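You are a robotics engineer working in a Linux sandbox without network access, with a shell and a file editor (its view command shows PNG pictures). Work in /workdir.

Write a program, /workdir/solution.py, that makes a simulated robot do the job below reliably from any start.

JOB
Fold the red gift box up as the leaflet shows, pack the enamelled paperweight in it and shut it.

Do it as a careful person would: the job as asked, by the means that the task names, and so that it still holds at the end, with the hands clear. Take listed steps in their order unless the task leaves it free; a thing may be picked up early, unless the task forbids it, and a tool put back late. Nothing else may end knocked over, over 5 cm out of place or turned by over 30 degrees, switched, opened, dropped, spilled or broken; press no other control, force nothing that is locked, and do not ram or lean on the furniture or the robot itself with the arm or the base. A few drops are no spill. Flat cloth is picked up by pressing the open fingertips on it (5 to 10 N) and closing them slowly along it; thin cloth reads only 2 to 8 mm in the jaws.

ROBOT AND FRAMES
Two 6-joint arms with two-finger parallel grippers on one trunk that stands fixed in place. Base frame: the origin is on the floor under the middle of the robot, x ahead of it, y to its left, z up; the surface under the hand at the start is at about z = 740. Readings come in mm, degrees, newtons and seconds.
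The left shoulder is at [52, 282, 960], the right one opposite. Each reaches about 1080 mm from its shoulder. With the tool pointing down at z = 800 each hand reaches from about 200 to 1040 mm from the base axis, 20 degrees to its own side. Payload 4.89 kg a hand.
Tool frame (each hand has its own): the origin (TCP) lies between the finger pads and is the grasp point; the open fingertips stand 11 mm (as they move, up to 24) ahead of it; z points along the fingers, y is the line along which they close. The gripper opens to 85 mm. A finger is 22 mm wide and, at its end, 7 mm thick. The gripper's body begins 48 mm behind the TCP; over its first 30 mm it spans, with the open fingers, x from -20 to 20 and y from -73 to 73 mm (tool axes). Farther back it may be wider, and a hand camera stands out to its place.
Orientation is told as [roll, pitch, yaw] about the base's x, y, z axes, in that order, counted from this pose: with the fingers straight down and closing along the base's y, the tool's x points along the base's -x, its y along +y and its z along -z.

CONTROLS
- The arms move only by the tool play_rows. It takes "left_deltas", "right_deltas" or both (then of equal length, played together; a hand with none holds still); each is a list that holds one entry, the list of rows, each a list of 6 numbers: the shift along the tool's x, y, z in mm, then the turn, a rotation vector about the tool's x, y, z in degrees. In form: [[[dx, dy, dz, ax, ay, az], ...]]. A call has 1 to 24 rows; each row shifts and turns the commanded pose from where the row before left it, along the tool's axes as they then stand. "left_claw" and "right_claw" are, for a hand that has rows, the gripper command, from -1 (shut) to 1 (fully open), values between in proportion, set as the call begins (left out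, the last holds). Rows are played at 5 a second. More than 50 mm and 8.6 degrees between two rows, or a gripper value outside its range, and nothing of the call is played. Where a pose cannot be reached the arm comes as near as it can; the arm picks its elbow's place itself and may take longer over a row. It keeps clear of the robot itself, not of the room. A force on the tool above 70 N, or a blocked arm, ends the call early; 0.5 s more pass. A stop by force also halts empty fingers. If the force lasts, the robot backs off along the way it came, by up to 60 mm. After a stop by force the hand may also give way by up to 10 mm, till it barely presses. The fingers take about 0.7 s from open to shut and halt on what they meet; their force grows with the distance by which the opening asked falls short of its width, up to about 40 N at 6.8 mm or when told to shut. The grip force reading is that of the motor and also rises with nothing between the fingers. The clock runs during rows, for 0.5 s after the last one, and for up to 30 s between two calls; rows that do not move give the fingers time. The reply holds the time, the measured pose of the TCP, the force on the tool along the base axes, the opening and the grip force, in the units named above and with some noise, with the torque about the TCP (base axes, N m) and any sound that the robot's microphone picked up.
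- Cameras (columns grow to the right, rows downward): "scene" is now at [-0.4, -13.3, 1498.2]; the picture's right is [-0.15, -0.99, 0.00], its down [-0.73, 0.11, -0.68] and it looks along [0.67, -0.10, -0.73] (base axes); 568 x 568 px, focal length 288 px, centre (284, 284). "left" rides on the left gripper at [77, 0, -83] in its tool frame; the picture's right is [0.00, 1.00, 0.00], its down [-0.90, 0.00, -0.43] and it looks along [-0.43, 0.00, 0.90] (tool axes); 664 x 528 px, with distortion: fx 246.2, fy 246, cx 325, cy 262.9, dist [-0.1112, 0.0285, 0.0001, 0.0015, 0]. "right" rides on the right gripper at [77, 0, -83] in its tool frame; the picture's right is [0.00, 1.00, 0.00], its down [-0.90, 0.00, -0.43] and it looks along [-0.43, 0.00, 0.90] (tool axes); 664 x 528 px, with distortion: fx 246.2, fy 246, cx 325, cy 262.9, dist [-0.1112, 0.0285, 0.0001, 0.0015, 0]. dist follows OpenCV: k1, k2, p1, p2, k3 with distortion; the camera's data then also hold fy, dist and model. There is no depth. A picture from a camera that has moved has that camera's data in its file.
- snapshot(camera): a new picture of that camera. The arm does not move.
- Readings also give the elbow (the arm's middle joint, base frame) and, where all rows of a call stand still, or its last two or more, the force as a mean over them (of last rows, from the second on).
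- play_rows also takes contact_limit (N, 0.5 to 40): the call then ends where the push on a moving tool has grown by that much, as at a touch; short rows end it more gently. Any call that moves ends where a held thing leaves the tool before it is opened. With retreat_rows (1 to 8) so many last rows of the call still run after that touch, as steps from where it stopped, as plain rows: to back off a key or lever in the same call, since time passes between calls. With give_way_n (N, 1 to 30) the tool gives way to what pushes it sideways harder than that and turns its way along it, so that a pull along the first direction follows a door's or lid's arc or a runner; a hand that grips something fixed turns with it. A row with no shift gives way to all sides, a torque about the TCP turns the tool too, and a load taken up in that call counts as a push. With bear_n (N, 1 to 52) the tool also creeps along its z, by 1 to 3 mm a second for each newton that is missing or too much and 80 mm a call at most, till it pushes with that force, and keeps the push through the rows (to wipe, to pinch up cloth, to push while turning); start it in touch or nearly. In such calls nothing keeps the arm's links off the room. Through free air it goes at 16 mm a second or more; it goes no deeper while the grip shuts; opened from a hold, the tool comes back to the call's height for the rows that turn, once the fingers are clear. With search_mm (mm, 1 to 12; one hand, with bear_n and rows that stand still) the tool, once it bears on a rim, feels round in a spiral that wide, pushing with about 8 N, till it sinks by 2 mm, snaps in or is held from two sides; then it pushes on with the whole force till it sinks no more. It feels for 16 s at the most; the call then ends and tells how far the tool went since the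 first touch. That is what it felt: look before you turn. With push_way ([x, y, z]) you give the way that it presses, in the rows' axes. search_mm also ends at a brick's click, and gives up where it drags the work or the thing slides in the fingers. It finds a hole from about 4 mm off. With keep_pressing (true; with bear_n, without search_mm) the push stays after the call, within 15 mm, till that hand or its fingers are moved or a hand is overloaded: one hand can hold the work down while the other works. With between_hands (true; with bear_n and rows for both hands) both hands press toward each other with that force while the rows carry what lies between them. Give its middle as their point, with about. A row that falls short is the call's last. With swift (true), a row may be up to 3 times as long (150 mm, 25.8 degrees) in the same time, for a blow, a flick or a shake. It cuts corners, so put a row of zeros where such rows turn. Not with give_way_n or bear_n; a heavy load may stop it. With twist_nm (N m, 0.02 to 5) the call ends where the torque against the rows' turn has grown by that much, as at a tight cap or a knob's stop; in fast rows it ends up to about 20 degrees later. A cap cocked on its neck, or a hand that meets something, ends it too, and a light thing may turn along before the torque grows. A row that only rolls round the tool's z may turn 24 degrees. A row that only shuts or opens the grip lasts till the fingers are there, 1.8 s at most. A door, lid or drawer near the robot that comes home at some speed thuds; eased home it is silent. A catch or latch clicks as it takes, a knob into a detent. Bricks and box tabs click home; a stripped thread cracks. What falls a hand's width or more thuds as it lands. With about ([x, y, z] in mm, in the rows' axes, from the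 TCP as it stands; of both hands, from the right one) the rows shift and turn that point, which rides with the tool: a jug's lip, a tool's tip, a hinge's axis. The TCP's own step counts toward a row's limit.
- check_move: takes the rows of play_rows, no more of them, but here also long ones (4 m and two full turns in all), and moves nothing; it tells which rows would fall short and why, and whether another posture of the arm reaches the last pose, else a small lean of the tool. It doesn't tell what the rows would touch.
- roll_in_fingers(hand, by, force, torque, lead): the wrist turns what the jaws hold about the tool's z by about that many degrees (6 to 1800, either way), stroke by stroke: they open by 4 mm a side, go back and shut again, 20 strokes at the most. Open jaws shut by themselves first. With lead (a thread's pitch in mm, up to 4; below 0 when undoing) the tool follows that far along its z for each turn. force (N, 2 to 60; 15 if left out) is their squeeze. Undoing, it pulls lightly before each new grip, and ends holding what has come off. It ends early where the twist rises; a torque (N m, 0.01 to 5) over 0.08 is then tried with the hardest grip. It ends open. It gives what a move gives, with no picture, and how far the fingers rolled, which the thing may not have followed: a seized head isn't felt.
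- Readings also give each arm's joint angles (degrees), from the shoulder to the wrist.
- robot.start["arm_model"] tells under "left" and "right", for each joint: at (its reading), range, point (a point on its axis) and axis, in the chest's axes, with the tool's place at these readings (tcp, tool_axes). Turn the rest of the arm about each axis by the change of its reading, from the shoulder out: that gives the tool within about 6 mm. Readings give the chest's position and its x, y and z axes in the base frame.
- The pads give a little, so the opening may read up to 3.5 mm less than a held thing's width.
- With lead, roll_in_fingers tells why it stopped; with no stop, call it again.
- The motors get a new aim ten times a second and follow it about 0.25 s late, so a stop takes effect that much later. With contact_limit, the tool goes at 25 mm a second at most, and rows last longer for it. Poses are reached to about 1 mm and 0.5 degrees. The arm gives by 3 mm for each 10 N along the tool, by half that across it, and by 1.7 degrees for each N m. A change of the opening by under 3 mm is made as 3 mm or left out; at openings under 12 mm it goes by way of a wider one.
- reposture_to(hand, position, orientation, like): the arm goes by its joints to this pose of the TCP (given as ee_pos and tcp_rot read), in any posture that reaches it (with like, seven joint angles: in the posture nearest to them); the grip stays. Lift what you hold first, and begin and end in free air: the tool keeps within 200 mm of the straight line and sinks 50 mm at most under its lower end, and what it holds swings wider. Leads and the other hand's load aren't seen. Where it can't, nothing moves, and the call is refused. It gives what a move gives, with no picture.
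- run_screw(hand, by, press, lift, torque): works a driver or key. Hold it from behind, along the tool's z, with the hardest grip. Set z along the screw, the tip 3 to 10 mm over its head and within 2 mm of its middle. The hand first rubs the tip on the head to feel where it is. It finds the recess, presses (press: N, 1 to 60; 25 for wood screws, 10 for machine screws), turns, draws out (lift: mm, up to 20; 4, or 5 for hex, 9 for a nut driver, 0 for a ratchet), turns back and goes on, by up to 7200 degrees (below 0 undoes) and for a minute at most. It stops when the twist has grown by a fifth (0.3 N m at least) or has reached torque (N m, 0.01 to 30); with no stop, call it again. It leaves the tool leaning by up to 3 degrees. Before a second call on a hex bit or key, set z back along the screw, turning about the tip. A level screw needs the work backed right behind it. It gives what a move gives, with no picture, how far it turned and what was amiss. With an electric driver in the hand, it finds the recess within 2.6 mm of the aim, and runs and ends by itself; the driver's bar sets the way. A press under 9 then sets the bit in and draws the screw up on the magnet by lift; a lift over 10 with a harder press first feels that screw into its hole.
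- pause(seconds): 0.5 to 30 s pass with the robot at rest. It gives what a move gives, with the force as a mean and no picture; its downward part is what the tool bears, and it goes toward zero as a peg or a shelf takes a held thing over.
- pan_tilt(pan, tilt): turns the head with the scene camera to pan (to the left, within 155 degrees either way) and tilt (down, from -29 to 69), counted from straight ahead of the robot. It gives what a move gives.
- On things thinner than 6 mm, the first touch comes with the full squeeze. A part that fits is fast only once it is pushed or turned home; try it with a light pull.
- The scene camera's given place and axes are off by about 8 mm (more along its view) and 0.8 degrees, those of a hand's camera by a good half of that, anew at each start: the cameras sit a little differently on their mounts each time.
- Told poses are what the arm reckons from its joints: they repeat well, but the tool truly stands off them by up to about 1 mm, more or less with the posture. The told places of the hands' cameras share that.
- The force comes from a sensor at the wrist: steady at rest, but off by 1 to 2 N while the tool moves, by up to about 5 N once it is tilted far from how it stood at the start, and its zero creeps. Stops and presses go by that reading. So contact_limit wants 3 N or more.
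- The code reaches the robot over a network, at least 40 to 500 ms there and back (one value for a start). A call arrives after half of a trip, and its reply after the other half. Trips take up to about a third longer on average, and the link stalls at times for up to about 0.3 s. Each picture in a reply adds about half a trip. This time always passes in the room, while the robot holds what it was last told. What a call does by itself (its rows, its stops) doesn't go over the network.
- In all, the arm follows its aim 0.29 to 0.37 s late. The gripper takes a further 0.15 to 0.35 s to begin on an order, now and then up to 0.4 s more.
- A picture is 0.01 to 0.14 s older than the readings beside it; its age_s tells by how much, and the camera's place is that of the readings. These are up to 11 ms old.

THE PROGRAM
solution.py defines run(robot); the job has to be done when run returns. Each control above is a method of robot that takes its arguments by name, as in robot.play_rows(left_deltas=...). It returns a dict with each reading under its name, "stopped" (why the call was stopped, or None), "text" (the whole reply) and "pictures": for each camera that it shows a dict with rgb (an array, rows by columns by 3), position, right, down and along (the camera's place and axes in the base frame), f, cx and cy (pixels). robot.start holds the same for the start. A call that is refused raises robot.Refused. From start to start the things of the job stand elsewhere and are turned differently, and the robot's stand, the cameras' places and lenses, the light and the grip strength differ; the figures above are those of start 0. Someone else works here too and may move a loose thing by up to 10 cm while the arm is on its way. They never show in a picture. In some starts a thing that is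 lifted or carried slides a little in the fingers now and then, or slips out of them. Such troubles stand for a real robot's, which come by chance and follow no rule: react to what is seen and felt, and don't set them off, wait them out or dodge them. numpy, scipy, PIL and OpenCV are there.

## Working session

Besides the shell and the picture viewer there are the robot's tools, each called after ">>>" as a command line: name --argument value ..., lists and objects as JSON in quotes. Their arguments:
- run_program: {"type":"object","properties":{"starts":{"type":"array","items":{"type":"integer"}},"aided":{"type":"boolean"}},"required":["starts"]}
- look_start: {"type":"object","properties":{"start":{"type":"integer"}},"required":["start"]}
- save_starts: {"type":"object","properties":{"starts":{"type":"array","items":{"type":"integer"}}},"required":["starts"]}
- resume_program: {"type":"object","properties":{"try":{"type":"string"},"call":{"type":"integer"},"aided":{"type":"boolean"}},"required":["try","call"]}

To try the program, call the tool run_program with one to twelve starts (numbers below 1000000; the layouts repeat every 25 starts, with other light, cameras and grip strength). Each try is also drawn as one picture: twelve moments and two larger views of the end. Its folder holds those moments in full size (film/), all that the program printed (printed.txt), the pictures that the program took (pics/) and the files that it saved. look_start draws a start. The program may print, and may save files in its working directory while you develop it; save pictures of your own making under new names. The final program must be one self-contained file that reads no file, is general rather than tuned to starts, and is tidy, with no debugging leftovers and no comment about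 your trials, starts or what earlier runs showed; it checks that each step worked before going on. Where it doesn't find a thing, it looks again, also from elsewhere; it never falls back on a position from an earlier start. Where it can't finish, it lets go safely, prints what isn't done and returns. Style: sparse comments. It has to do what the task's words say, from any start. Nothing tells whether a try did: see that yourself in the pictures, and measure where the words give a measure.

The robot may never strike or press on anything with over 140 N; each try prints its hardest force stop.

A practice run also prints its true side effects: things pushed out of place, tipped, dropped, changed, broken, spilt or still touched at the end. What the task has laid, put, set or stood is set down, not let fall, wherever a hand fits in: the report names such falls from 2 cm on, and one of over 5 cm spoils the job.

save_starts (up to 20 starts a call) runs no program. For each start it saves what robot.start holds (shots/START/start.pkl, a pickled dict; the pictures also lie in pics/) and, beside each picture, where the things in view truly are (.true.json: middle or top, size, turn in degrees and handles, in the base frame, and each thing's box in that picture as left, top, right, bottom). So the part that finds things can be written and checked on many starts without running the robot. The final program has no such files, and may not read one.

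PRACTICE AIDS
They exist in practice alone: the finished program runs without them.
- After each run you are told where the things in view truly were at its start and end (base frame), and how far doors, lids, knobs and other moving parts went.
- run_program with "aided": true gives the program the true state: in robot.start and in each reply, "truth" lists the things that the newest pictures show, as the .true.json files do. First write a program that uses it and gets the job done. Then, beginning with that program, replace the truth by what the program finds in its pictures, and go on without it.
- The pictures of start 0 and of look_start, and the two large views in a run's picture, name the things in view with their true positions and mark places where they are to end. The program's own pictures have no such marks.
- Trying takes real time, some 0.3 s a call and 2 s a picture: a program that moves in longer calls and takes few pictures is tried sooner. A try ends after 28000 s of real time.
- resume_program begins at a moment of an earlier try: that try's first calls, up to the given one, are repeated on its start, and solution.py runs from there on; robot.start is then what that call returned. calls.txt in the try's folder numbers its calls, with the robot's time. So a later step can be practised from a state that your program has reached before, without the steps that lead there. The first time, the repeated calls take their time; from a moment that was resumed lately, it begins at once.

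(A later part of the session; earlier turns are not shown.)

```bash
cd /workdir && sed -n 1,400p src/f_job.py
```

```text
# ---------------------------------------------------------------- the job

ROLL = ('front wall', 'wall top', 'inner wall')


class Job:
    def __init__(self, robot):
        self.robot, self.arms = robot, Arms(robot)
        self.mounts = {name: np.zeros(6) for name in MOUNT_ERROR}
        self.box = self.table = self.pin = None
        self.done = []
        self.floor = {hand: 0.0 for hand in SIGN}
        self.height, self.margin = HOVER, 2

    def agenda(self):
        sides = ['side-', 'side+'] if not self.box or abs(wrap(self.box.yaw)) < 90 else ['side+', 'side-']
        return [task for task in ['find'] + sides + AFTER_SIDES if task not in self.done]

    def do(self, task):
        kind = task.rstrip('+-')
        if kind == 'find':
            self.find()
        else:
            self.make_room()
            {'side': self.fold_side, 'front ear': self.fold_ear, 'back ear': self.fold_ear, 'front wall': self.roll_front,
             'back wall': self.raise_back, 'wing': self.fold_wing, 'flap': self.fold_flap,
             'pack': self.pack, 'shut': self.shut}[kind](task)
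        self.done.append(task)

    # ---- looking

    def view(self, camera):
        return View(camera, self.robot.snapshot(camera=camera)['pictures'][camera], self.mounts[camera])

    def outlooks(self):
        """Views of the table, each from somewhere else."""
        self.park()
        yield self.view('scene')
        pan, tilt = self.robot.start['head pan, tilt']
        for aside in (25, -25):
            self.robot.pan_tilt(pan=pan + aside, tilt=tilt)
            view = self.view('scene')
            self.robot.pan_tilt(pan=pan, tilt=tilt)
            yield view
        for hand, k in SIGN.items():
            self.arms.settle(hand, np.array([600, 100 * k, TABLE + 320, 180, -10, 0]), opening=85)
            view = self.view(hand)
            self.park()
            yield view

    def locate(self, view, shift=128, twist=40):
        """The box in a view, sought ever farther from where it was; None if too little of it shows."""
        def fits(box):
            hits, share = agreement(view, box)
            return hits >= 28 and share > 0.75

        near = [fit_box([view], self.box, spans=spans) for spans in ((5, 3, 2), (12, 6, 3, 2), (16, 12, 8, 5, 3, 2))]
        found = list(filter(fits, near)) or list(filter(fits, [search_box(view, self.box, shift, twist)]))
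        return best_fit(view, found) if found else None

    def look(self, hand, tolerance=20):
        """Correct the box's place with a hand's camera; while it is pinned, a poor view may pass."""
        view = self.view(hand)
        seen = self.locate(view)
        if seen:
            expected, self.box = self.box, seen
            if seen.gap(expected) > tolerance:
                raise Trouble('the box has moved')
        elif self.pin is None:
            raise Trouble('the box is not seen where it should be')
        return view

    def survey(self):
        for view in self.outlooks():
            seen = self.locate(view) or self.locate(view, 200, 180)
            if seen:
                self.box = seen
                self.table = Table(view if view.name == 'scene' else self.view('scene'), seen)
                return
        raise Trouble('the box is not to be seen')

    def find(self):
        """Find the blank, and use its known outline to calibrate all three cameras."""
        for mount in self.mounts.values():
            mount[:] = 0
        self.box = next(filter(None, (find_blank(view) for view in self.outlooks())), None)
        if not self.box:
            raise Trouble('the blank is not to be seen')
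        scene, views = self.view('scene'), []
        rough = fit_box([scene], self.box)
        for hand, k in SIGN.items():
            for offset in [(-20, 90 * k, 130, *leaning(90 * k, 20)), (-10, 0, 140, 180, 0, 0),
                           (-50, -70 * k, 160, -90 * k, 0, 0), (-90, 20 * k, 180, 180, -15, 0)]:
                self.arms.settle(hand, within_reach(hand, np.r_[self.box.world(MIDDLE), 0, 0, 0] + offset), opening=85)
                views.append(self.view(hand))
                self.box = search_box(views[-1], self.box, 64, 5)
            self.park()
        scene.mount[:3] = scene.axes @ (self.box.world(MIDDLE) - rough.world(MIDDLE))
        self.box = fit_box(views + [scene], self.box, calibrate=True, spans=(16, 10, 6, 3, 2))
        if min(agreement(view, self.box)[1] for view in views + [scene]) < 0.85:
            raise Trouble('the views of the blank disagree')
        self.table = Table(scene, self.box)

    # ---- getting about

    def let_go(self):
        arms, self.pin = self.arms, None
        for hand in sorted(SIGN, key=lambda hand: -arms.measured(hand)[2]):
            if 1.5 < arms.width(hand) < 8:
                arms.grip(hand, 30)
            pose = arms.aim[hand]
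            if arms.width(hand) > 8 and np.linalg.norm(pose[4:]) > 20 and pose[2] < TABLE + self.height - 10:
                arms.move(hand, within_reach(hand, pose - np.r_[50 * tool_axes(pose)[:, 2], 0, 0, 0]))
            arms.rise(hand, self.height)

    def park(self, hands=SIGN):
        self.let_go()
        for hand in hands:
            spot = np.array([430, ASIDE * SIGN[hand], TABLE + 290, 180 - 60 * SIGN[hand], 0, 0])
            if np.linalg.norm(self.arms.aim[hand][:3] - spot[:3]) > 20:
                clear = within_reach(hand, self.arms.aim[hand] + [0, 0, 25, 0, 0, 0])
                self.arms.settle(hand, clear, at_height(spot, max(clear[2] - TABLE, 290)), spot)

    def step_aside(self, hand):
        x, y, _ = self.box.world(MIDDLE)
        k = SIGN[hand]
        if k * (self.arms.aim[hand][1] - y) < 270:
            spot = [max(x - 50, 420), max(y + 290 * k, -ASIDE), TABLE + self.height + 20, 180 - 60 * k, 0, 0]
            self.arms.settle(hand, within_reach(hand, np.array(spot)))

    def hover(self, hand, spot, opening=0):
        self.arms.rise(hand, self.height)
        self.arms.settle(hand, at_height(self.box.pose(*spot), self.height), opening=opening)
        return self.look(hand)

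    def hold(self, hand, spot, force):
        """Pin the card with shut fingertips; the push stays while the other hand works."""
        self.hover(hand, spot)
        pose = self.box.pose(*spot)
        self.arms.descend(hand, pose + [0, 0, 16, 0, 0, 0])
        before = self.arms.force(hand)
        self.arms.move(hand, pose + [0, 0, 9, 0, 0, 0], step=4)
        self.arms.bear(hand, force, keep_pressing=True)
        strain = (self.arms.force(hand) - before)[:2]
        self.arms.bear(hand, force, self.arms.aim[hand] + np.r_[0.25 * strain, 0, 0, 0, 0], keep_pressing=True)
        if (self.arms.force(hand) - before)[2] < force / 2 or abs(self.arms.measured(hand)[2] - pose[2] - 6) > 7:
            raise Trouble('the holding hand found no firm card')

    def pinch(self, hand, pose, what):
        if self.arms.settle(hand, pose, step=10, contact_limit=6):
            raise Trouble(f'the fingers landed on the {what}')
        self.arms.grip(hand, 0)
        if not 1.5 < self.arms.width(hand) < 8:
            self.arms.grip(hand, 30)
            raise Trouble(f'the fingers missed the {what}')

    def take_station(self, task, force=40, opening=0):
        """Set one hand to hold the box and the other over its work; returns the station and the worker's view."""
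        station = max(stations(task, self.box.yaw),
                      key=lambda way: leeway(self.table, way, self.box.origin[None, :2], self.box.yaw)[0])
        if station.hold is None:
            self.park([OTHER[station.worker]])
        elif self.pin is None or not np.allclose(self.pin, station.hold, atol=3):
            self.let_go()
            self.step_aside(station.worker)
            self.hold(OTHER[station.worker], station.hold, force)
            self.pin = station.hold
        return station, self.hover(station.worker, station.spots[0], opening)

    # ---- moving the box to where both hands reach it

    def make_room(self):
        tasks = self.agenda()
        count = 2 if tasks[0] == 'pack' else 1
        urgent, later = tasks[:count], tasks[count:]

        def spare(place):
            return min(best_leeway(self.table, task, place.origin[None, :2], place.yaw)[0] for task in urgent)

        for _ in range(5):
            if spare(self.box) >= self.margin:
                return
            ends = [end for end in ENDS if 'side' + end in self.done]
            if ends:
                goal = choose_place(self.table, self.box, urgent, later, range(-20, 21, 5), self.margin)
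            else:
                goal = choose_place(self.table, self.box, urgent, [], [self.box.yaw], self.margin)
            if spare(goal) < spare(self.box) + 5:
                break
            self.let_go()
            if ends:
                self.carry(goal, ends)
            else:
                self.slide(goal)
        if spare(self.box) < -15:
            raise Trouble('there is no room to work')

    def slide(self, goal):
        """Draw the flat blank toward a place with a fingertip; it follows only part of the way."""
        shift = self.box.local(goal.origin)
        way = shift / np.linalg.norm(shift)
        start = MIDDLE + 25 * way
        finish = start + min(np.linalg.norm(shift) / 0.6, 90) * way
        hand, tool = max(((hand, leaning(180 - 50 * k - self.box.yaw, lean)) for hand, k in SIGN.items() for lean in (0, 25)),
                         key=lambda option: min(reach(option[0], self.box.pose(*p, *option[1])) for p in (start, finish)))
        self.step_aside(OTHER[hand])
        self.hold(hand, (*start, *tool), 12)
        self.arms.bear(hand, 12, self.arms.aim[hand] + np.r_[self.box.axes @ (finish - start), 0, 0, 0], step=8)
        self.arms.rise(hand, self.height)
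        self.box = self.box.moved(self.box.child(*0.6 * (finish - start)[:2], 0))
        self.look(hand, tolerance=np.inf)

    def carry(self, goal, ends):
        hand, grip, way = plan_carry(self.table, self.box, goal, ends, 28 if 'pack' in self.done else 14)
        self.step_aside(OTHER[hand])
        self.hover(hand, grip, opening=30)
        self.arms.descend(hand, self.box.pose(*grip))
        self.arms.grip(hand, 0)
        if not 1.5 < self.arms.width(hand) < 8:
            self.arms.grip(hand, 30)
            raise Trouble('the fingers missed the side wall')
        try:
            blocked = self.arms.move(hand, *(place.pose(*grip) + [0, 0, 1.5, 0, 0, 0] for place in [self.box] + way),
                                     step=15, carrying=True, contact_limit=12)
        finally:
            x, y, _, azimuth, _, _ = self.arms.measured(hand)
            self.box = self.box.moved(Place(x, y, azimuth - grip[3], TABLE).child(-grip[0], 0, 0))
            self.arms.grip(hand, 30)
        if blocked:
            raise Trouble('the box met something')
        self.arms.rise(hand, self.height)
        self.look(hand, tolerance=60)

    # ---- folding

    def lift_edge(self, hand, at, length, push, top):
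        """Press a fingertip against a flat panel's cut edge and lift the panel by friction.

        at(u, z) is the pose with the finger's face u out from the hinge and its end z above the table."""
        arms = self.arms
        outward = at(1, 0)[:3] - at(0, 0)[:3]

        def height():
            return arms.measured(hand)[2] - TABLE

        arms.descend(hand, at(length + 6, 4.5))
        free = arms.force(hand)
        arms.move(hand, at(length + 6, -1.8), step=1, rest=2)
        if (arms.force(hand) - free)[2] > 2.5:
            self.floor[hand] = height()
        skim = self.floor[hand] + 0.9
        u, z, pressure, retakes = length + 2, skim + 0.3, 0.0, 3
        arms.move(hand, at(length + 6, z), at(u, z), step=3, rest=1)
        while pressure < push - 1.5:
            if u < length - 14:
                arms.move(hand, at(u + 3, 8), at(length + 7, 8))
                raise Trouble('the fingertip found no edge')
            if pressure > 2.5 and height() > skim + 0.45 and retakes:
                u, retakes = u + 0.3 * pressure + 0.7, retakes - 1
            else:
                u -= np.clip(0.3 * (push - pressure), 0.5, 2)
            z += np.clip(0.7 * (skim - height()), -0.6, 0.6)
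            arms.move(hand, at(u, z), rest=1)
            pressure = (arms.force(hand) - free) @ outward
        hinge = u + 0.3 * pressure - length
        arms.move(hand, *(at(hinge + (length - 0.3 * push) * c + 1.2 * s, z + (length - 0.4 * push) * s + 1.2 * (1 - c))
                          for c, s in map(cs, np.arange(3.5, top + 0.1, 3.5))), step=4)
        lifted = np.linalg.norm(arms.force(hand) - free) > 4
        c, s = cs(top)
        arms.move(hand, at(length * c + 8, length * s + 8), at(length + 7, length * s + 8))
        if not lifted:
            raise Trouble('the edge slipped off the fingertip')

    def check_angles(self, hand, least):
        """Look at panels that were just bent; each has to stand at its least angle or more."""
        self.box.loose.update(least)
        view = self.look(hand)
        for name in least:
            angle = read_angle(view, self.box, name)
            if angle < least[name]:
                raise Trouble(f'the {name} stands at only {angle:.0f} degrees')
            self.box.angles[name] = angle
            self.box.loose.discard(name)

    def fold_side(self, name):
        """Bend a side far over, so that it springs back upright."""
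        station, view = self.take_station(name)
        hand, (x, y, outward) = station.worker, PANELS[name][1]
        hinge, length, radius = self.box.child(x, y, outward), 43.3, 34

        def at(u, z):
            return hinge.pose(u + 11, 0, z, station.spots[0][3] - outward)

        def against(angle):
            c, s = cs(angle)
            if angle <= 90:
                return at((length - 1) * c + s, max(1.4 + (length - 1) * (s - 1) + radius, 2))
            return at(radius * c + 1.35 * s, 1.4 + radius * s - 1.35 * c)

        angle = read_angle(view, self.box, name) if name in self.box.loose else 0
        ears = [ear + name[-1] for ear in ('front ear', 'back ear')]
        self.box.loose.update(ears + [name])
        if angle < 35:
            self.lift_edge(hand, at, length, 15, 50)
        if angle < 80:
            over = 154 if angle < 70 else 154 + 0.7 * (87 - angle)
            self.arms.move(hand, at(length + 7, 40), at(length + 7, 4))
            self.arms.move(hand, *map(against, np.arange(over, 13, -7.5)[::-1]), rest=2)
            self.arms.pause(10)
            self.arms.move(hand, *map(against, np.arange(over, 64, -15)))
        self.box.angles.update({name: 87, **dict.fromkeys(ears, -19)})
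        self.arms.rise(hand, self.height)
        self.check_angles(hand, {name: 78})

    def fold_ear(self, name):
        hand = self.take_station(name)[0].worker
        s, k, side = ENDS[name[-1]], SIGN[hand], 'side' + name[-1]

        def at(x, y, z=7):
            return self.box.pose(s * x, k * y, z, 180)

        self.arms.descend(hand, at(142, 66))
        self.box.loose.add(name)
        # Halfway the finger slides upward, which lifts the ear's corner over the slots in the base.
        sweep = [(132, 75), (122, 82), (112, 95), (100, 105), (85, 104), (70, 97), (58, 87), (52, 77),
                 (55, 68, 14), (58, 60, 21), (58, 53, 21), (57, 44, 14), (60, 35), (67.5, 28.7)]
        if self.arms.move(hand, *(at(*p) for p in sweep), rest=2, contact_limit=12):
            self.arms.move(hand, self.arms.aim[hand] + np.r_[self.box.axes @ [0, 10 * k, 5], 0, 0, 0], step=4)
            raise Trouble('it caught on something')
        self.arms.pause(4)
        self.arms.move(hand, at(54, 33), at(42, 41), at(38, 41), step=15)
        self.box.angles[name] = 90
        self.arms.rise(hand, self.height)
        self.check_angles(hand, {side: 65, name: 72})
        if hand == LEFT and self.box.angles[side] < 86:
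            outside = self.box.pose(s * 120, 0, 25, 180)
            self.arms.move(hand, at_height(outside, self.height))
            self.arms.descend(hand, outside)
            self.arms.move(hand, self.box.pose(s * 102.5, 0, 25, 180), step=10, rest=8)
            self.arms.move(hand, outside, step=10)
            self.arms.rise(hand, self.height)
            self.check_angles(hand, {side: 75})

    def roll_front(self, task):
        """Raise the front wall, roll it over the ears and press its tabs home."""
        arms, hand = self.arms, self.take_station(task)[0].worker

        def face(y, z):
            return self.box.pose(0, y - 11, z, -90)

        def inner_tip(y, z):
            c, s = cs(25)
            return self.box.pose(0, y - 21 * c, z - 21 * s - 1, 180, 0, -25)

        def outer_tip(y, opening, lean=0):
            c, s = cs(lean)
            return self.box.pose(0, y + opening / 2 * c, 9 + opening / 2 * s - short_tips(opening), 180, 0, -lean)

        self.box.loose.add(task)
        if 'front wall' not in self.box.angles:
            self.lift_edge(hand, lambda u, z: face(-92.5 - u, z), 55, 13, 46)
            arms.move(hand, face(-154.5, 4), rest=1)
            arms.move(hand, *(face(*p) for p in [(-144, 3), (-141, 12), (-130, 29), (-116, 46), (-98.5, 60), (-82.5, 67),
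                                                 (-62, 71), (-45, 72), (-33, 69), (-25, 60), (-22, 49)]), step=6, rest=4)
            arms.move(hand, face(-34, 75), face(-69, 76), face(-114, 70), step=20)
            self.box.angles.update(zip(ROLL, (42, 41, 2)))
            arms.clicks = 0
        arms.settle(hand, inner_tip(-125, 66), opening=42)
        arms.move(hand, *(inner_tip(*p) for p in [(-95, 66), (-75, 70), (-52, 72), (-36, 66), (-22, 51), (-17, 40), (-17, 28)]),
                  step=6, rest=2)
        for opening, lean in [(38, 10), (32, 0), (25, 0)]:
            arms.move(hand, outer_tip(-58, opening, lean), step=5, opening=opening, rest=2)
        for _ in range(8):
            width = arms.width(hand)
            if width < 10.5:
                break
            arms.move(hand, outer_tip(-58.5, max(width - 6, 8)), step=3, opening=max(width - 12, 0), rest=4)
        arms.move(hand, outer_tip(-68, 30), opening=30, rest=3)
        arms.rise(hand, 70)
        for x in (0, 50, -50):
            arms.settle(hand, self.box.pose(x, -52, 62, 180), opening=0)
            arms.move(hand, self.box.pose(x, -52, 48, 180), self.box.pose(x, -52, 39, 180), step=3, rest=3)
            arms.rise(hand, 62)
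            if arms.clicks >= 2:
                break
        else:
            raise Trouble('the tabs did not click home')
        self.box.angles.update(zip(ROLL, (90, 88, 92)))
        self.box.angles.update({kind + end: 90 for kind in ('side', 'front ear') for end in ENDS})
        self.box.loose.discard(task)
        arms.rise(hand, self.height)
        self.look(hand)

    def see_cover(self, hand, spot=(-30, 235, 0, 180)):
        """Find how back wall and lid have come to rest."""
        self.box.loose.add('back wall')
        view = self.hover(hand, spot, 85)
        self.box.loose.discard('back wall')
```

```bash
cd /workdir && sed -n 400,900p src/f_job.py
```

```text
        self.box.loose.discard('back wall')
        self.box = match_cover(view, self.box)
        return view

    def raise_back(self, task):
        """Tip the tray up onto its back wall and set it down again; the cover comes halfway up with it."""
        arms, station = self.arms, self.take_station(task)[0]
        hand, end = station.worker, np.sign(station.spots[1][0])

        def at(angle, out=0):
            return self.box.pose(*tipped(end, angle, out))

        arms.settle(hand, at(0, 110), at(0, 60), opening=30)
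        self.pinch(hand, at(0), 'side wall')
        self.box.loose.add(task)
        self.height = 180
        arms.move(hand, *map(at, np.linspace(0, 97, 20)), rest=1, carrying=True)
        arms.pause(5)
        arms.move(hand, *map(at, np.linspace(97, 0, 20)), rest=1, carrying=True)
        arms.grip(hand, 30)
        arms.move(hand, at(0, 70))
        self.box.angles.update(RAISED)
        self.see_cover(hand)
        if self.box.angles['back wall'] < 35:
            raise Trouble('the cover sank back')

    def fold_wing(self, name):
        """Twist a wing inward between the fingers, then squeeze it against the lid."""
        arms, hand, s = self.arms, self.take_station(name, 48, 85)[0].worker, ENDS[name[-1]]

        def at(angle, y=170):
            return self.box.pose(*on_wing(name, self.box.angles, angle, y))

        def on_lid(x, off, y=172):
            return self.box.pose(*astride('lid', self.box.angles, s * x, y, off))

        angle = 0
        if name in self.box.loose:
            arms.move(hand, on_lid(66, 20, 260), opening=70, rest=2)
            angle = read_angle(self.look(hand), self.box, name)
        self.box.loose.add(name)
        if angle < 50:
            arms.settle(hand, at(angle, 215), opening=50)
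            self.pinch(hand, at(angle), 'wing')
            arms.move(hand, *map(at, np.linspace(angle, 128, 17)), rest=5)
            arms.move(hand, *map(at, range(120, 63, -8)))
            arms.grip(hand, 24)
            arms.move(hand, at(64, 225))
        if angle < 85:
            arms.settle(hand, on_lid(130, -2, 225), on_lid(130, -2), opening=40)
            arms.move(hand, on_lid(86, -2), step=8, rest=1)
            arms.grip(hand, 20)
            arms.move(hand, on_lid(80, 8.5), on_lid(62, 8.5), step=5, rest=1)
            squeeze = 14.5 if angle < 70 else 12.0
            arms.move(hand, on_lid(62, squeeze / 2 - 1.5), step=2, opening=squeeze, rest=3)
            arms.pause(3)
            arms.move(hand, on_lid(66, 20), step=5, opening=70, rest=2)
            arms.move(hand, on_lid(66, 20, 260), rest=1)
        self.box.angles[name] = 90
        self.check_angles(hand, {name: 82})

    def fold_flap(self, name):
        """Pinch the flap and turn it about its crease. It is left underbent: its spring keeps the lid shut."""
        arms, hand = self.arms, self.take_station(name, 48, 85)[0].worker
        bend = read_angle(self.see_cover(hand), self.box, name) if name in self.box.loose else 0
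        rest = np.array([self.box.angles['back wall'], self.box.angles['lid']])

        def on_flap(angle, y=219.5):
            wall, lid = rest + (np.array([32, 0]) - rest) * max(angle - 50, 0) / 53
            return self.box.pose(*astride(name, {'back wall': wall, 'lid': lid, name: angle}, 0, y))

        self.box.loose.add(name)
        if bend < 45:
            arms.settle(hand, on_flap(bend, 260), opening=50)
            self.pinch(hand, on_flap(bend), name)
            arms.move(hand, *map(on_flap, np.linspace(bend, 103, 16)), rest=1)
            arms.pause(5)
            arms.move(hand, *map(on_flap, np.linspace(103, 55, 8)), rest=1)
            arms.grip(hand, 30)
            arms.move(hand, on_flap(55, 270))
        self.box.angles[name] = 57
        if read_angle(self.see_cover(hand), self.box, name) < 35:
            raise Trouble('the flap sprang back')
        self.box.loose.discard(name)

    # ---- packing

    def on_floor(self, weight):
        """The same place on what lies under it: the table or the bottom of the box."""
        inside = (np.abs(self.box.local(weight.origin)[:2]) < [91, 56]).all()
        return Place(*weight.origin[:2], weight.yaw, TABLE + CARD * inside)

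    def pack(self, task):
        """Lay the paperweight before the box, look at both again, then lift it in."""
        anywhere = Place(650, 0, 0, TABLE)
        weight = next(filter(None, (find_weight(view, self.table, anywhere, 520) for view in self.outlooks())), None)
        if not weight:
            raise Trouble('the paperweight is not to be seen')
        before = max((self.box.child(x, -140, 0) for x in (0, 30, 60)),
                     key=lambda place: min(self.table.support(place.origin), self.table.clearance(place.origin) - 30, 50))
        if self.on_floor(weight).origin[2] == TABLE:
            weight = self.shift_weight(weight, before)
        self.hover(RIGHT, (0, -40, 0, 180), opening=75)
        self.shift_weight(weight, self.on_floor(self.box.child(0, 1, 0)))
        view = self.hover(RIGHT, (0, -20, 0, 180), opening=85)
        seen = find_weight(view, self.table, self.on_floor(self.box), 60)
        if not seen or (np.abs(self.box.local(seen.world([[65, 0, 0], [-65, 0, 0]])))[:, :2] > [78, 17]).any():
            raise Trouble('the paperweight does not lie in the middle of the box')

    def pick(self, hand, weight, grip):
        """Home in on the paperweight and grip it across its middle; returns where it lay."""
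        arms = self.arms
        for height, shift in ((HOVER, 130), (60, 130), (45, 24)):
            arms.settle(hand, at_height(weight.pose(*grip), max(height, 41 + grip[2])), opening=75)
            seen = find_weight(self.view(hand), self.table, self.on_floor(weight), shift)
            if not seen:
                raise Trouble('the paperweight is not seen where it should be')
            seen = self.on_floor(Place(*seen.origin[:2], weight.yaw + wrap(2 * (seen.yaw - weight.yaw)) / 2, TABLE))
            if seen.gap(weight) > 40:
                raise Trouble('the paperweight has moved')
            weight = seen
        arms.move(hand, at_height(weight.pose(*grip), 45), opening=64, rest=1)
        arms.descend(hand, weight.pose(*grip), careful_from=45)
        arms.grip(hand, 0)
        if not 37 < arms.width(hand) < 46:
            arms.grip(hand, 75)
            raise Trouble('the fingers missed the paperweight')
        return weight

    def shift_weight(self, weight, goal):
        """Carry the paperweight just above the table, and higher only across the front wall."""
        arms = self.arms
        hand, grip, flip = choose_grip(weight, goal)
        self.step_aside(OTHER[hand])
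        weight = self.pick(hand, weight, grip)
        start, end = weight.pose(*grip), goal.child(0, 0, flip).pose(*grip)
        (x, y, _), (x2, y2, _) = self.box.local([weight.origin, goal.origin])
        if goal.origin[2] > weight.origin[2]:
            way = [(x, y, 12), (x, y, 12), (x2, -92, 12)] + [(x2, -92, 53)] * 3 + [(x2, y2, 53)] * 2
        else:
            way = [(x, y, 12), (x, min(y, y2), 12), (x2, y2, 12)]
        way = [np.r_[self.box.world(np.add(spot, [0, 0, grip[2]])), (start if k < 2 else end)[3:]] for k, spot in enumerate(way)]
        arms.move(hand, *way, step=20, carrying=True)
        if not self.set_down(hand, end):
            arms.move(hand, *way[::-1], step=20, carrying=True)
            self.set_down(hand, start)
            raise Trouble('something is in the way of the paperweight')
        return goal

    def set_down(self, hand, pose):
        """Lower the paperweight and let go, unless it lands too early."""
        arms = self.arms
        if arms.width(hand) < 30:
            raise Trouble('the paperweight slipped out')
        arms.move(hand, pose - [0, 0, 3, 0, 0, 0], step=5, contact_limit=4, carrying=True)
        if arms.measured(hand)[2] > pose[2] + 17:
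            return False
        arms.grip(hand, 60)
        arms.rise(hand, 110)
        return True

    # ---- shutting

    def cover_finger(self, y, z):
        """Left hand, open and leaning: its upper finger at (y, z), its lower one behind the back wall."""
        (c, s), short = cs(35), short_tips(60)
        return self.box.pose(0, y + 33.5 * c - short * s, z - 33.5 * s - short * c, 180, 0, 35)

    def ajar(self, angle):
        c, s = cs(angle)
        return self.cover_finger(6.5, 41 + 50 * s / c + (1.35 + 3.5 * abs(cs(angle - 35)[1])) / c)

    def swing_cover(self):
        def on_lid(wall, lid, out, clear=0):
            (c, s), (c2, s2) = cs(wall), cs(wall + lid)
            off = clear + 1.35 + 3.5 * abs(cs(145 - wall - lid)[1])
            return self.cover_finger(56.5 + 43.1 * c + out * c2 + off * s2, 1.35 + 43.1 * s + out * s2 - off * c2)

        wall, lid = self.box.angles['back wall'], self.box.angles['lid']
        self.arms.settle(LEFT, on_lid(wall, lid, 120, 50), on_lid(wall, lid, 88, 20), opening=60)
        path = [(wall, lid, 88), (60, 13, 88), (75, 15, 88), (88, 17, 88), (90, 30, 80), (90, 43, 62)]
        self.arms.move(LEFT, *(on_lid(max(w, wall), max(a, lid), out) for w, a, out in path), self.ajar(42), step=10, rest=1)

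    def tuck_flap(self):
        """Push the flap in behind the front wall while the lid comes down; tells whether it stayed there."""
        arms = self.arms

        def face(y, z):
            return self.box.pose(0, y - 10.9, z - 1.5, -90, 0, -8)

        arms.settle(RIGHT, face(-85, 66), step=15)
        arms.move(LEFT, self.ajar(30), step=6, rest=1)
        arms.move(RIGHT, *(face(*p) for p in [(-70, 66), (-66, 63), (-62, 58), (-56, 54), (-50, 52), (-43.5, 51.5)]), step=4, rest=1)
        arms.move(LEFT, *map(self.ajar, (25, 20, 16, 12)), step=2, rest=2)
        arms.move(RIGHT, face(-56, 54), face(-62, 90), step=10)
        arms.move(RIGHT, self.box.pose(0, -62, 105, 180))
        view = self.view(RIGHT)
        lines = self.box.world([[(x, y, 45) for y in range(-85, -45)] for x in (-88, -60, -40, -20)])
        corner, *middle = (sample(view.redness, view.project(lines)) > RED).argmax(1)
        return np.median(middle) > corner - 5

    def shut(self, task):
        """The left hand swings the cover over, the right tucks the flap in and presses the lid down."""
        arms = self.arms
        self.take_station(task, force=25)
        self.swing_cover()
        self.pin = None
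        arms.settle(RIGHT, self.box.pose(0, -70, 62, *leaning(-90, 30)), step=15)
        for _ in range(3):
            if self.box.angles['back wall'] + self.box.angles['lid'] > 160 or self.tuck_flap():
                break
            arms.move(RIGHT, self.box.pose(0, -110, 105, -90, 0, -8))
            arms.move(LEFT, self.ajar(42), step=6)
        else:
            self.leave_cover(42)
            raise Trouble('the flap will not go in')
        arms.move(LEFT, self.ajar(8), step=2)
        arms.settle(RIGHT, self.box.pose(0, -62, 105, -90, 0, -8), self.box.pose(0, -38, 70, -90, 0, -8))
        arms.move(RIGHT, self.box.pose(0, -36, 48, -90, 0, -8), step=3, rest=3)
        arms.move(RIGHT, self.box.pose(0, -38, 60, -90, 0, -8), self.box.pose(0, -80, 130, -90, 0, -8), step=15)
        self.box.angles['flap'] = 90
        self.leave_cover(8)
        if self.box.angles['back wall'] + self.box.angles['lid'] < 174:
            self.box.angles['flap'] = 50
            raise Trouble('the lid stands open')

    def leave_cover(self, angle):
        """Take the left hand off the lid and see where that comes to rest."""
        for y, z, step in ((8, 8, 5), (120, 110, 20)):
            self.arms.move(LEFT, self.ajar(angle) + np.r_[self.box.axes @ [0, y, z], 0, 0, 0], step=step)
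        self.arms.rise(LEFT, self.height)
        self.step_aside(LEFT)
        self.arms.pause(3)
        self.see_cover(RIGHT, (-70, -40, 0, 180))


def run(robot):
    job = Job(robot)
    failures = []
    while job.agenda():
        task = job.agenda()[0]
        try:
            if failures[-1:] == [task] and task != 'find':
                job.survey()
            job.do(task)
        except (Trouble, robot.Refused) as trouble:
            print(f'{task}: {trouble}')
            failures.append(task)
            job.margin += 15 * isinstance(trouble, OutOfReach)
            if failures.count(task) > 4:
                print('Not done:', ', '.join(job.agenda()))
                break
    try:
        job.park()
    except (Trouble, robot.Refused) as trouble:
        print(f'The hands could not be parked: {trouble}')
```

```bash
cd /workdir && cat dev.py build.sh res.sh last.sh tmp/ed.py; ls runs | tail -20; ./last.sh 053_start9 200 | sed 's/| true.*//' | tail -30; ./last.sh 053_start17 200 | sed 's/| true.*//' | tail -25
```

```text
# ======== development overlay ========
import pickle, os, time, traceback
np.set_printoptions(precision=1, suppress=True, linewidth=220)
RESUME = None
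STOP_AFTER = None
ONCE = False
_T = {}
_print=print; _NOTES=[]
def print(*a,**k):
    with open('log.txt','a') as f: _print(*a,**k,file=f)
    t=' '.join(map(str,a))
    if t and not t.startswith((' ','*','got')): _NOTES.append(t[:70])
_SH = {'left side':'side-','right side':'side+','left front ear':'front ear-','right front ear':'front ear+','left back ear':'back ear-','right back ear':'back ear+','left lid wing':'wing-','right lid wing':'wing+','lid flap':'flap'}
def _short(n): return ''.join(w[0] for w in n.rstrip('+-').split())+(n[-1] if n[-1] in '+-' else '') if n!='flap' else 'fl'
def _truth(r):
    t=r.get('truth')
    if t:
        t=t['things'] if isinstance(t,dict) else t
        for x in t:
            n=x['name'].replace('red gift box ',''); _T[_SH.get(n,n)]=x
        _T['fresh']={_SH.get(x['name'].replace('red gift box ',''),x['name'].replace('red gift box ','')) for x in t}
def _angs(): return ' '.join(f"{_short(n)}={_T[n]['now']:.0f}" for n in PANELS if n in _T and abs(_T[n].get('now',0))>.6)
_LAST={}
def _changes():
    out=[]
    for n in PANELS:
        if n in _T and abs(_T[n].get('now',0)-_LAST.get(n,0))>1.5: _LAST[n]=_T[n]['now']; out.append(f"{_short(n)}={_LAST[n]:.0f}")
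    w=_T.get('enamelled paperweight')
    if w and np.linalg.norm(np.subtract(w['centre'],_LAST.get('w',0)))>2: _LAST['w']=w['centre']; out.append(f"pw{np.round(w['centre'])}")
    return ' '.join(out)
def _true_box():
    b=_T.get('red gift box')
    if not b: return None
    P=[(0,0)];Q=[b['centre'][:2]]
    for n in ('side-','side+','front wall','back wall'):
        if n in _T['fresh']: P.append(PANELS[n][1][:2]);Q.append(_T[n]['pivot'][:2])
    P=np.array(P,float);Q=np.array(Q,float); a=[np.radians(b['yaw'])]
    if len(P)>2:
        H=(P-P.mean(0)).T@(Q-Q.mean(0)); a.append(np.arctan2(H[0,1]-H[1,0],H[0,0]+H[1,1]))
    yaw=np.degrees(np.angle(np.exp(1j*np.array(a)).sum()))
    return Place(*(Q-P@turn([0,0,yaw])[:2,:2].T).mean(0),yaw,TABLE)
def _err(box):
    t=_true_box()
    return '' if t is None else f"err{t.local(box.origin)[:2]}{wrap(box.yaw-t.yaw):.1f}"
class _Robot:
    def __init__(s,r): s._r=r; s.start=r.start; s.Refused=r.Refused; s.n=0; s.pics=0; s.clock=0; s.top=0
    def __getattr__(s,k):
        f=getattr(s._r,k)
        def g(**a):
            r=f(**a); _truth(r); s.n+=1; s.clock=r.get('clock',s.clock)
            if r.get('stopped') and 'as was asked' not in r['stopped']: print('   STOP',r['stopped'][:110])
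            for l in r['text'].splitlines():
                if l.startswith('heard'): print('  ',l,f'[{s.clock:.0f}]')
            return r
        return g
_look,_do,_move,_find,_survey=Job.look,Job.do,Arms.move,Job.find,Job.survey
_J=[None]; _LK=[]
def _save(job,view,tag):
    d=dict(job.__dict__); keep=dict(mounts=job.mounts,angles=job.box.angles,loose=job.box.loose)
    keep['box']=(*job.box.origin[:2],job.box.yaw); keep['camera']=view.name; keep['truth']={k:v for k,v in _T.items()}
    keep['position']=view.position; keep['tag']=tag
    pickle.dump(keep,open(f'look_{job.robot.n:03d}.pkl','wb'))
def look(self,hand,**k):
    b=self.box; v0=self.view; got=[]
    self.view=lambda c:(got.append(v0(c)),got[-1])[1]
    try: return _look(self,hand,**k)
    finally:
        del self.view
        h,s=agreement(got[0],self.box)
        _LK.append(f"{hand[0]}{self.robot.n}:{h}/{s:.2f} d{self.box.gap(b):.0f} {_err(self.box)}"+''.join(f" {_short(n)}{self.box.angles[n]-_T[n]['now']:+.0f}" for n in SWAYING if n in self.box.angles and n in _T)); _save(self,got[0],self.agenda()[0])
def do(self,task):
    _J[0]=self; _LK.clear(); t0=self.robot.clock
    st={k:v for k,v in self.__dict__.items() if k not in('robot','arms','box','table')}
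    if self.box: st['angles'],st['loose']=self.box.angles,self.box.loose
    st['box']=self.box and (*self.box.origin[:2],self.box.yaw); st['table']=self.table and self.table.__dict__; st['aim']=self.arms.aim
    pickle.dump(st,open(f"state_{task.replace(' ','_')}_{t0:.0f}.pkl",'wb'))
    try: _do(self,task)
    except Trouble as e:
        if ONCE: print('TROUBLE',e); raise SystemExit
        raise
    finally:
        est=' '.join(f'{_short(n)}={a:.0f}' for n,a in (self.box.angles if self.box else {}).items() if n in (task,'side'+task[-1]) or (task in('shut','flap') and n in SWAYING))
        print(f"* {task} [{t0:.1f}-{self.robot.clock:.0f}] box{self.box.origin[:2].round() if self.box else ''}{self.box.yaw if self.box else 0:.0f} est {est} | true {_angs()}")
        if _LK: print('    ',' ; '.join(_LK))
    if task==STOP_AFTER: raise SystemExit
def move(self,hand,*p,**k):
    try: return _move(self,hand,*p,**k)
    finally:
        j=_J[0]
        if j and j.box and j.agenda():
            print(f"      @{self.robot.n} {hand[0]} {j.box.local(self.measured(hand)[:3])} F{self.force(hand)@j.box.axes} w{self.width(hand):.0f}",_changes())
def find(self):
    _find(self); print('   calib',{k:v.round(1).tolist() for k,v in self.mounts.items()},_err(self.box),'edge',round(self.table.edge))
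def survey(self):
    _survey(self); print('   survey',self.box.origin[:2].round(),round(self.box.yaw),_err(self.box))
Job.look,Job.do,Arms.move,Job.find,Job.survey=look,do,move,find,survey
for _n in('carry','slide'):
    def _w(f,n):
        def g(self,goal,*a):
            print(f'   {n} {self.box.origin[:2].round()}{self.box.yaw:.0f} -> {goal.origin[:2]}{goal.yaw:.0f}',end=' ')
            try: f(self,goal,*a)
            finally: print(f'got {self.box.origin[:2].round()}{self.box.yaw:.0f}')
        return g
    setattr(Job,_n,_w(getattr(Job,_n),_n))
_fw=find_weight
def find_weight(view,table,near,shift):
    p=_fw(view,table,near,shift); w=_T.get('enamelled paperweight')
    print('   weight',view.name,p and p.origin[:2].round(),(p.origin[:2]-w['centre'][:2],round(wrap(2*(p.yaw-w['yaw']))/2)) if p and w else '')
    return p
_init,_run=Job.__init__,run
def init(self,robot):
    _init(self,robot)
    if RESUME:
        st=pickle.load(open(RESUME,'rb')); self.arms.aim=st.pop('aim')
        st['box']=Box(*st['box'],st.pop('angles'),st.pop('loose')); t=Table.__new__(Table); t.__dict__.update(st['table']); st['table']=t
        self.__dict__.update(st); robot.clock=robot.start['clock']
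Job.__init__=init
def run(robot):
    try: _run(_Robot(robot))
    except SystemExit: pass
    except Exception: print(traceback.format_exc()); _print(traceback.format_exc()[-500:])
    _print(' | '.join(_NOTES)); _print(_angs())
#!/bin/bash
# build.sh final | build.sh dev ['extra python lines']
cd /workdir; cat src/[a-f]_*.py > solution.py
if [ "$1" = dev ]; then cat dev.py >> solution.py; echo "$2" >> solution.py; fi
python3 -c "import ast;ast.parse(open('solution.py').read())" && python3 -m pyflakes solution.py 2>/dev/null | head
#!/bin/bash
# res.sh RUN STATEPATTERN 'extra' : builds the dev program and prints the call to resume from
cd /workdir; d=$(ls -d runs/$1*); f=$(ls $d/state_$2*.pkl | head -1); t=$(echo $f | sed 's/.*_\([0-9]*\).pkl/\1/')
./build.sh dev "RESUME='/workdir/$f'; $3"
echo $d $f; awk -v t=$t '{if ($2>t-3 && $2<t+3) print}' $d/calls.txt
d=$(ls -d /workdir/runs/${1}* | tail -1); grep -v "^      @" $d/log.txt | cut -c1-${2:-200}
def sub(f,a,b,n=1):
    s=open(f).read(); assert s.count(a)==n,(f,a,s.count(a)); open(f,'w').write(s.replace(a,b))
def between(f,a,b,new):
    s=open(f).read(); i=s.index(a); j=s.index(b,i); open(f,'w').write(s[:i]+new+s[j:])
A,B,C,D,E,F=['/workdir/src/'+n+'.py' for n in 'a_geom b_vision c_scene d_arms e_plan f_job'.split()]
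044_start8
045_start8
046_start8
047_start8
048_start8
049_start17
050_start17
051_start1
051_start17
051_start2
051_start5
051_start6
051_start9
052_start0
053_start10
053_start13
053_start14
053_start15
053_start17
053_start9
     r135:177/0.95 d1 err[-0.6  0.1]0.4 ; l142:90/0.80 d1 err[ 0.4 -0.2]0.3 ; l149:181/0.97 d1 err[0.4 0.7]0.3 ; l156:96/0.97 d0 err[-0.   0.8]0.4
* back ear- [345.5-381] box[587. 252.]-5 est s-=88 be-=93 
     l158:117/0.93 d1 err[0.7 1.2]0.3 ; l165:171/0.97 d0 err[0.7 1. ]0.3 ; l172:129/0.96 d1 err[0.4 2. ]0.2
   heard: click, click [476]
* front wall [381.4-479] box[588. 251.]-4 est fw=90 
     l176:139/0.97 d2 err[-0.8  1.4]0.2 ; r183:102/0.99 d1 err[-1.6  1.1]0.3 ; r219:80/0.83 d5 err[1.4 0.5]0.9
* back wall [478.6-523] box[590. 253.]-5 est bw=43 
     l224:117/0.99 d3 err[0.3 0.3]0.2 ; l235:72/0.97 d3 err[1.3 1.6]0.1 bw+2 l-0
   STOP stopped in row 6 (left hand): the held thing left the tool; the commanded pose is now the measured one
* wing+ [523.1-589] box[589. 256.]-5 est s+=90 w+=93 
     r238:166/0.95 d2 err[0.4 0.2]0.4 bw-0 l-0 ; l245:70/0.93 d2 err[ 0.7 -0.2]-0.2 bw-4 l+5 ; l263:129/0.99 d5 err[-0.4  2.5]0.5 bw+2 l-2
   STOP stopped in row 7 (left hand): the held thing left the tool; the commanded pose is now the measured one
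* wing- [589.2-636] box[591. 256.]-6 est s-=90 w-=94 
     l266:196/0.94 d1 err[-0.6  3.3]0.6 bw-2 l+3 ; l284:144/0.94 d6 err[-0.5  2.7]-0.3 bw-4 l+5
* flap [636.4-665] box[592. 255.]-6 est bw=38 l=3 fl=57 
     l287:100/0.76 d0 err[-0.6  2.7]-0.3 bw-2 l+3 ; l298:52/1.00 d2 err[1.3 1.3]-0.0 bw+1 l+2
   weight scene [971. -40.] (array([0.5, 2.5]), 1)
   weight left [970. -42.] (array([-0.9,  1.1]), 0)
   weight left [971. -41.] (array([-0.2,  1.8]), 0)
   weight left [970. -42.] (array([-0.9,  1.1]), 0)
* pack [665.3-711] box[592. 255.]-6 est  
pack: right hand out of reach, approached as far as the arm can: row 12 (row 12: the arm would meet the other arm; short by 28.0 mm and 3.0 degrees)
pack: left hand out of reach, approached as far as the arm can: row 3 (row 3: the arm would meet the other arm; short by 16.0 mm and 3.0 degrees)
   STOP stopped in row 5 (left hand): the force on the tool passed its limit at 92 N (the readings are from after the 
pack: stopped in row 5 (left hand): the force on the tool passed its limit at 92 N (the readings are from after the stop) (hand on the other arm); the commanded pose is now the measured one
   STOP stopped in row 5 (left hand): the force on the tool passed its limit at 92 N (the readings are from after the 
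pack: stopped in row 5 (left hand): the force on the tool passed its limit at 92 N (the readings are from after the stop) (hand on the other arm); the commanded pose is now the measured one
   STOP stopped in row 5 (left hand): the force on the tool passed its limit at 84 N (the readings are from after the 
pack: stopped in row 5 (left hand): the force on the tool passed its limit at 84 N (the readings are from after the stop) (hand on the other arm); the commanded pose is now the measured one
Not done: pack, shut
     r63:158/0.99 d1 err[ 0.9 -1. ]0.1 ; r70:158/0.98 d1 err[ 0.6 -0.9]0.3 ; r72:179/0.99 d1 err[ 0.  -1.9]0.4 ; l79:131/0.97 d1 err[-0.7 -1.4]0.3 ; l97:105/0.98 d0 err[ 0.2 -1.6]0.3
* front ear+ [196.6-238] box[376.  40.]-20 est s+=75 fe+=92 
     l101:136/0.92 d2 err[0.1 0.1]0.2 ; r108:88/0.96 d2 err[-0.2 -1.4]0.3 ; r115:149/0.98 d1 err[-0.2 -0.9]0.1
* front ear- [238.0-261] box[376.  40.]-20 est s-=78 fe-=93 
     r117:94/1.00 d1 err[ 0.4 -0.2]0.2 ; r124:132/0.98 d1 err[ 0.2 -0.8]0.0
* back ear+ [260.9-312] box[376.  40.]-20 est s+=87 be+=93 
     r128:178/0.99 d1 err[ 0.5 -2.2]0.1 ; l135:99/0.95 d1 err[-0.1 -1.8]0.3 ; l142:178/0.99 d1 err[ 0.5 -1.1]0.2 ; l149:98/0.96 d1 err[ 0.1 -1. ]0.3
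* back ear- [312.3-347] box[376.  41.]-20 est s-=92 be-=92 
     l151:112/0.95 d1 err[ 0.5 -0.9]0.1 ; l158:165/1.00 d0 err[ 0.4 -1. ]0.2 ; l165:145/0.98 d1 err[ 0.3 -0.4]0.1
   heard: click, click [427]
* front wall [347.2-430] box[378.  41.]-20 est fw=90 
     l169:139/0.97 d1 err[-0.1 -0. ]0.2 ; r176:98/1.00 d2 err[ 0.6 -1.2]-0.0 ; r207:67/0.78 d3 err[0.6 1.1]0.3
* back wall [429.6-473] box[378.  41.]-20 est bw=42 
     l212:123/0.99 d2 err[ 0.1 -1.1]0.0 ; l223:72/1.00 d3 err[ 1.5 -1.4]-0.4 bw+3 l+0
   carry [378.  41.]-20 -> [472. 340.]0       @224 l [-73.3 325.5 200.1] F[-0.   0.3 -0.1] w85 
got [451. 283.]0
* wing+ [473.0-501] box[451. 283.]0 est s+=90 
     r226:111/0.87 d1 err[ 1.1 -1.9]0.1 bw-2 l+2
wing+: right hand out of reach, approached as far as the arm can: row 6 (row 6: the arm would meet the other arm; short by 13.0 mm and 0.0 degrees)
wing+: right hand out of reach, approached as far as the arm can: row 5 (row 5: the arm would meet the other arm; short by 21.0 mm and 0.0 degrees)
wing+: right hand out of reach, approached as far as the arm can: row 1 (row 1: the arm would meet the other arm; short by 28.0 mm and 0.0 degrees)
wing+: right hand out of reach, approached as far as the arm can: row 1 (row 1: the arm would meet the other arm; short by 28.0 mm and 0.0 degrees)
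wing+: right hand out of reach, approached as far as the arm can: row 1 (row 1: the arm would meet the other arm; short by 28.0 mm and 0.0 degrees)
Not done: wing+, wing-, flap, pack, shut
The hands could not be parked: right hand out of reach, approached as far as the arm can: row 1 (row 1: the arm would meet the other arm; short by 28.0 mm and 0.0 degrees)
```

```bash
cd /workdir && cat runs/052_start0/printed.txt | cut -c1-500 | head -30; grep -n "@" runs/053_start9/log.txt | tail -32 | cut -c1-140
```

```text
254:      @288 l [ -0.3 204.7 141. ] F[-0.6 -0.5 -0.5] w50 
255:      @289 l [ -0.2 174.6 113.1] F[-0.7  0.2 -0.9] w50 
256:      @290 l [ -0.1 174.7 113.4] F[-0.2 -0.5 -1.1] w3 
257:      @291 l [  0.7 167.4  90. ] F[-2.  -6.7 -0.9] w4 bw=30 fl=100
258:      @293 l [  1.  162.3 115.7] F[-1.8 -2.4 -2.3] w3 bw=40 fl=56
259:      @294 l [  0.8 163.3 116. ] F[-0.5 -0.9 -0.4] w30 
260:      @295 l [  0.5 156.9 165.6] F[-0.4 -0.9 -0.2] w30 
261:      @296 l [  1.3 156.7 179.8] F[-0.4 -0.2 -0.4] w30 
262:      @297 l [-30.2 234.8 180.5] F[-0.2 -0.5 -0.4] w85 
265:      @299 r [ -3.8  10.4 152.9] F[-0.2  0.7 -0.3] w0 
266:      @300 l [-173.5   96.7  290.7] F[-0.3 -0.4 -0.4] w85 
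267:      @301 r [ -91.9 -639.1  288.5] F[-0.4  0.8  0. ] w0 
269:      @304 l [ 409.8 -250.5  131.9] F[-0.8  0.5 -0.1] w75 
271:      @306 l [ 407.9 -252.5   59.6] F[-0.8 -0.3  0.2] w75 
273:      @308 l [ 409.9 -252.7   50.7] F[-0.9  0.1 -0.1] w75 
275:      @310 l [ 407.8 -252.6   45.4] F[-0.4 -0.   0.1] w64 
276:      @311 l [ 407.8 -252.6   45.5] F[-0.7 -0.1  0.2] w64 
277:      @312 l [ 407.4 -252.7    9.7] F[-0.5  0.   0.4] w64 
278:      @313 l [ 407.4 -252.8    9.6] F[-1.3 -0.1  1.5] w42 
279:      @315 l [  30.3 -140.2   21.5] F[-0.  -0.8 -2.7] w42 pw[605. 112. 764.]
280:      @316 l [  30.3 -140.6   20.2] F[-0.2 -0.4 -2.4] w42 
281:      @317 l [  30.3 -140.6   20.3] F[-0.4 -0.6 -0.9] w60 pw[603. 110. 751.]
282:      @318 l [  30.6 -140.6  110.3] F[-0.5 -0.5 -1.2] w60 
283:      @319 r [ -18.4 -151.8  200. ] F[-0.6  0.5 -0.2] w75 
286:      @320 l [  56.9 -140.6  152.6] F[-0.8 -0.9 -1.3] w60 
287:      @321 l [  56.4 -140.8  179.6] F[-0.6 -0.5 -1.3] w60 
288:      @322 l [  25.1 -107.6  216. ] F[ 0.2 -1.  -0.6] w60 
291:      @323 l [ -6.2 -71.1 248.5] F[ 3.9 -1.7 -3.9] w60 
294:      @324 l [-25.  -48.3 268.8] F[ 4.3 -2.  -3.4] w65 
297:      @325 l [-46.3 -26.6 287.4] F[ 2.9 -1.1 -2.2] w68 
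300:      @326 l [-169.9   99.   284.1] F[-0.8 -0.4  0.3] w71 
301:      @327 r [-101.4 -590.2  381.3] F[-0.3  1.6 -0.5] w75 
```

```bash
cd /workdir && ls runs/052_start0; cat runs/052_start0/*.txt | cut -c1-600 | head -30; ls tmp | head -60
```

```text
calls.txt
film
film.png
pics
printed.txt
probe.pkl
solution.py
1 2.5 s play_rows
2 4.6 s play_rows
3 4.7 s check_move
4 4.9 s check_move
5 5.0 s check_move
6 5.1 s check_move
7 5.2 s check_move
8 5.4 s check_move
9 5.5 s check_move
10 5.6 s check_move
11 5.7 s check_move
12 5.8 s check_move
13 6.0 s check_move
14 6.1 s check_move
15 6.2 s check_move
16 6.3 s check_move
17 6.4 s check_move
18 6.5 s check_move
19 6.7 s check_move
20 6.8 s check_move
21 6.9 s check_move
22 7.0 s check_move
23 7.2 s check_move
24 7.3 s check_move
25 7.4 s check_move
26 7.5 s check_move
27 7.6 s check_move
28 7.8 s check_move
29 8.1 s check_move
30 8.2 s check_move
a.png
all.png
angles.pkl
b.png
col.py
ed.py
grip.pkl
m.png
ov.py
probe2.pkl
t1.py
t10.py
t11.py
t12.py
t13.py
t14.py
t15.py
t2.py
t3.py
t4.py
t5.py
t6.py
t7.py
t8.py
t8_old.py
t9.py
tables.pkl
top.py
```

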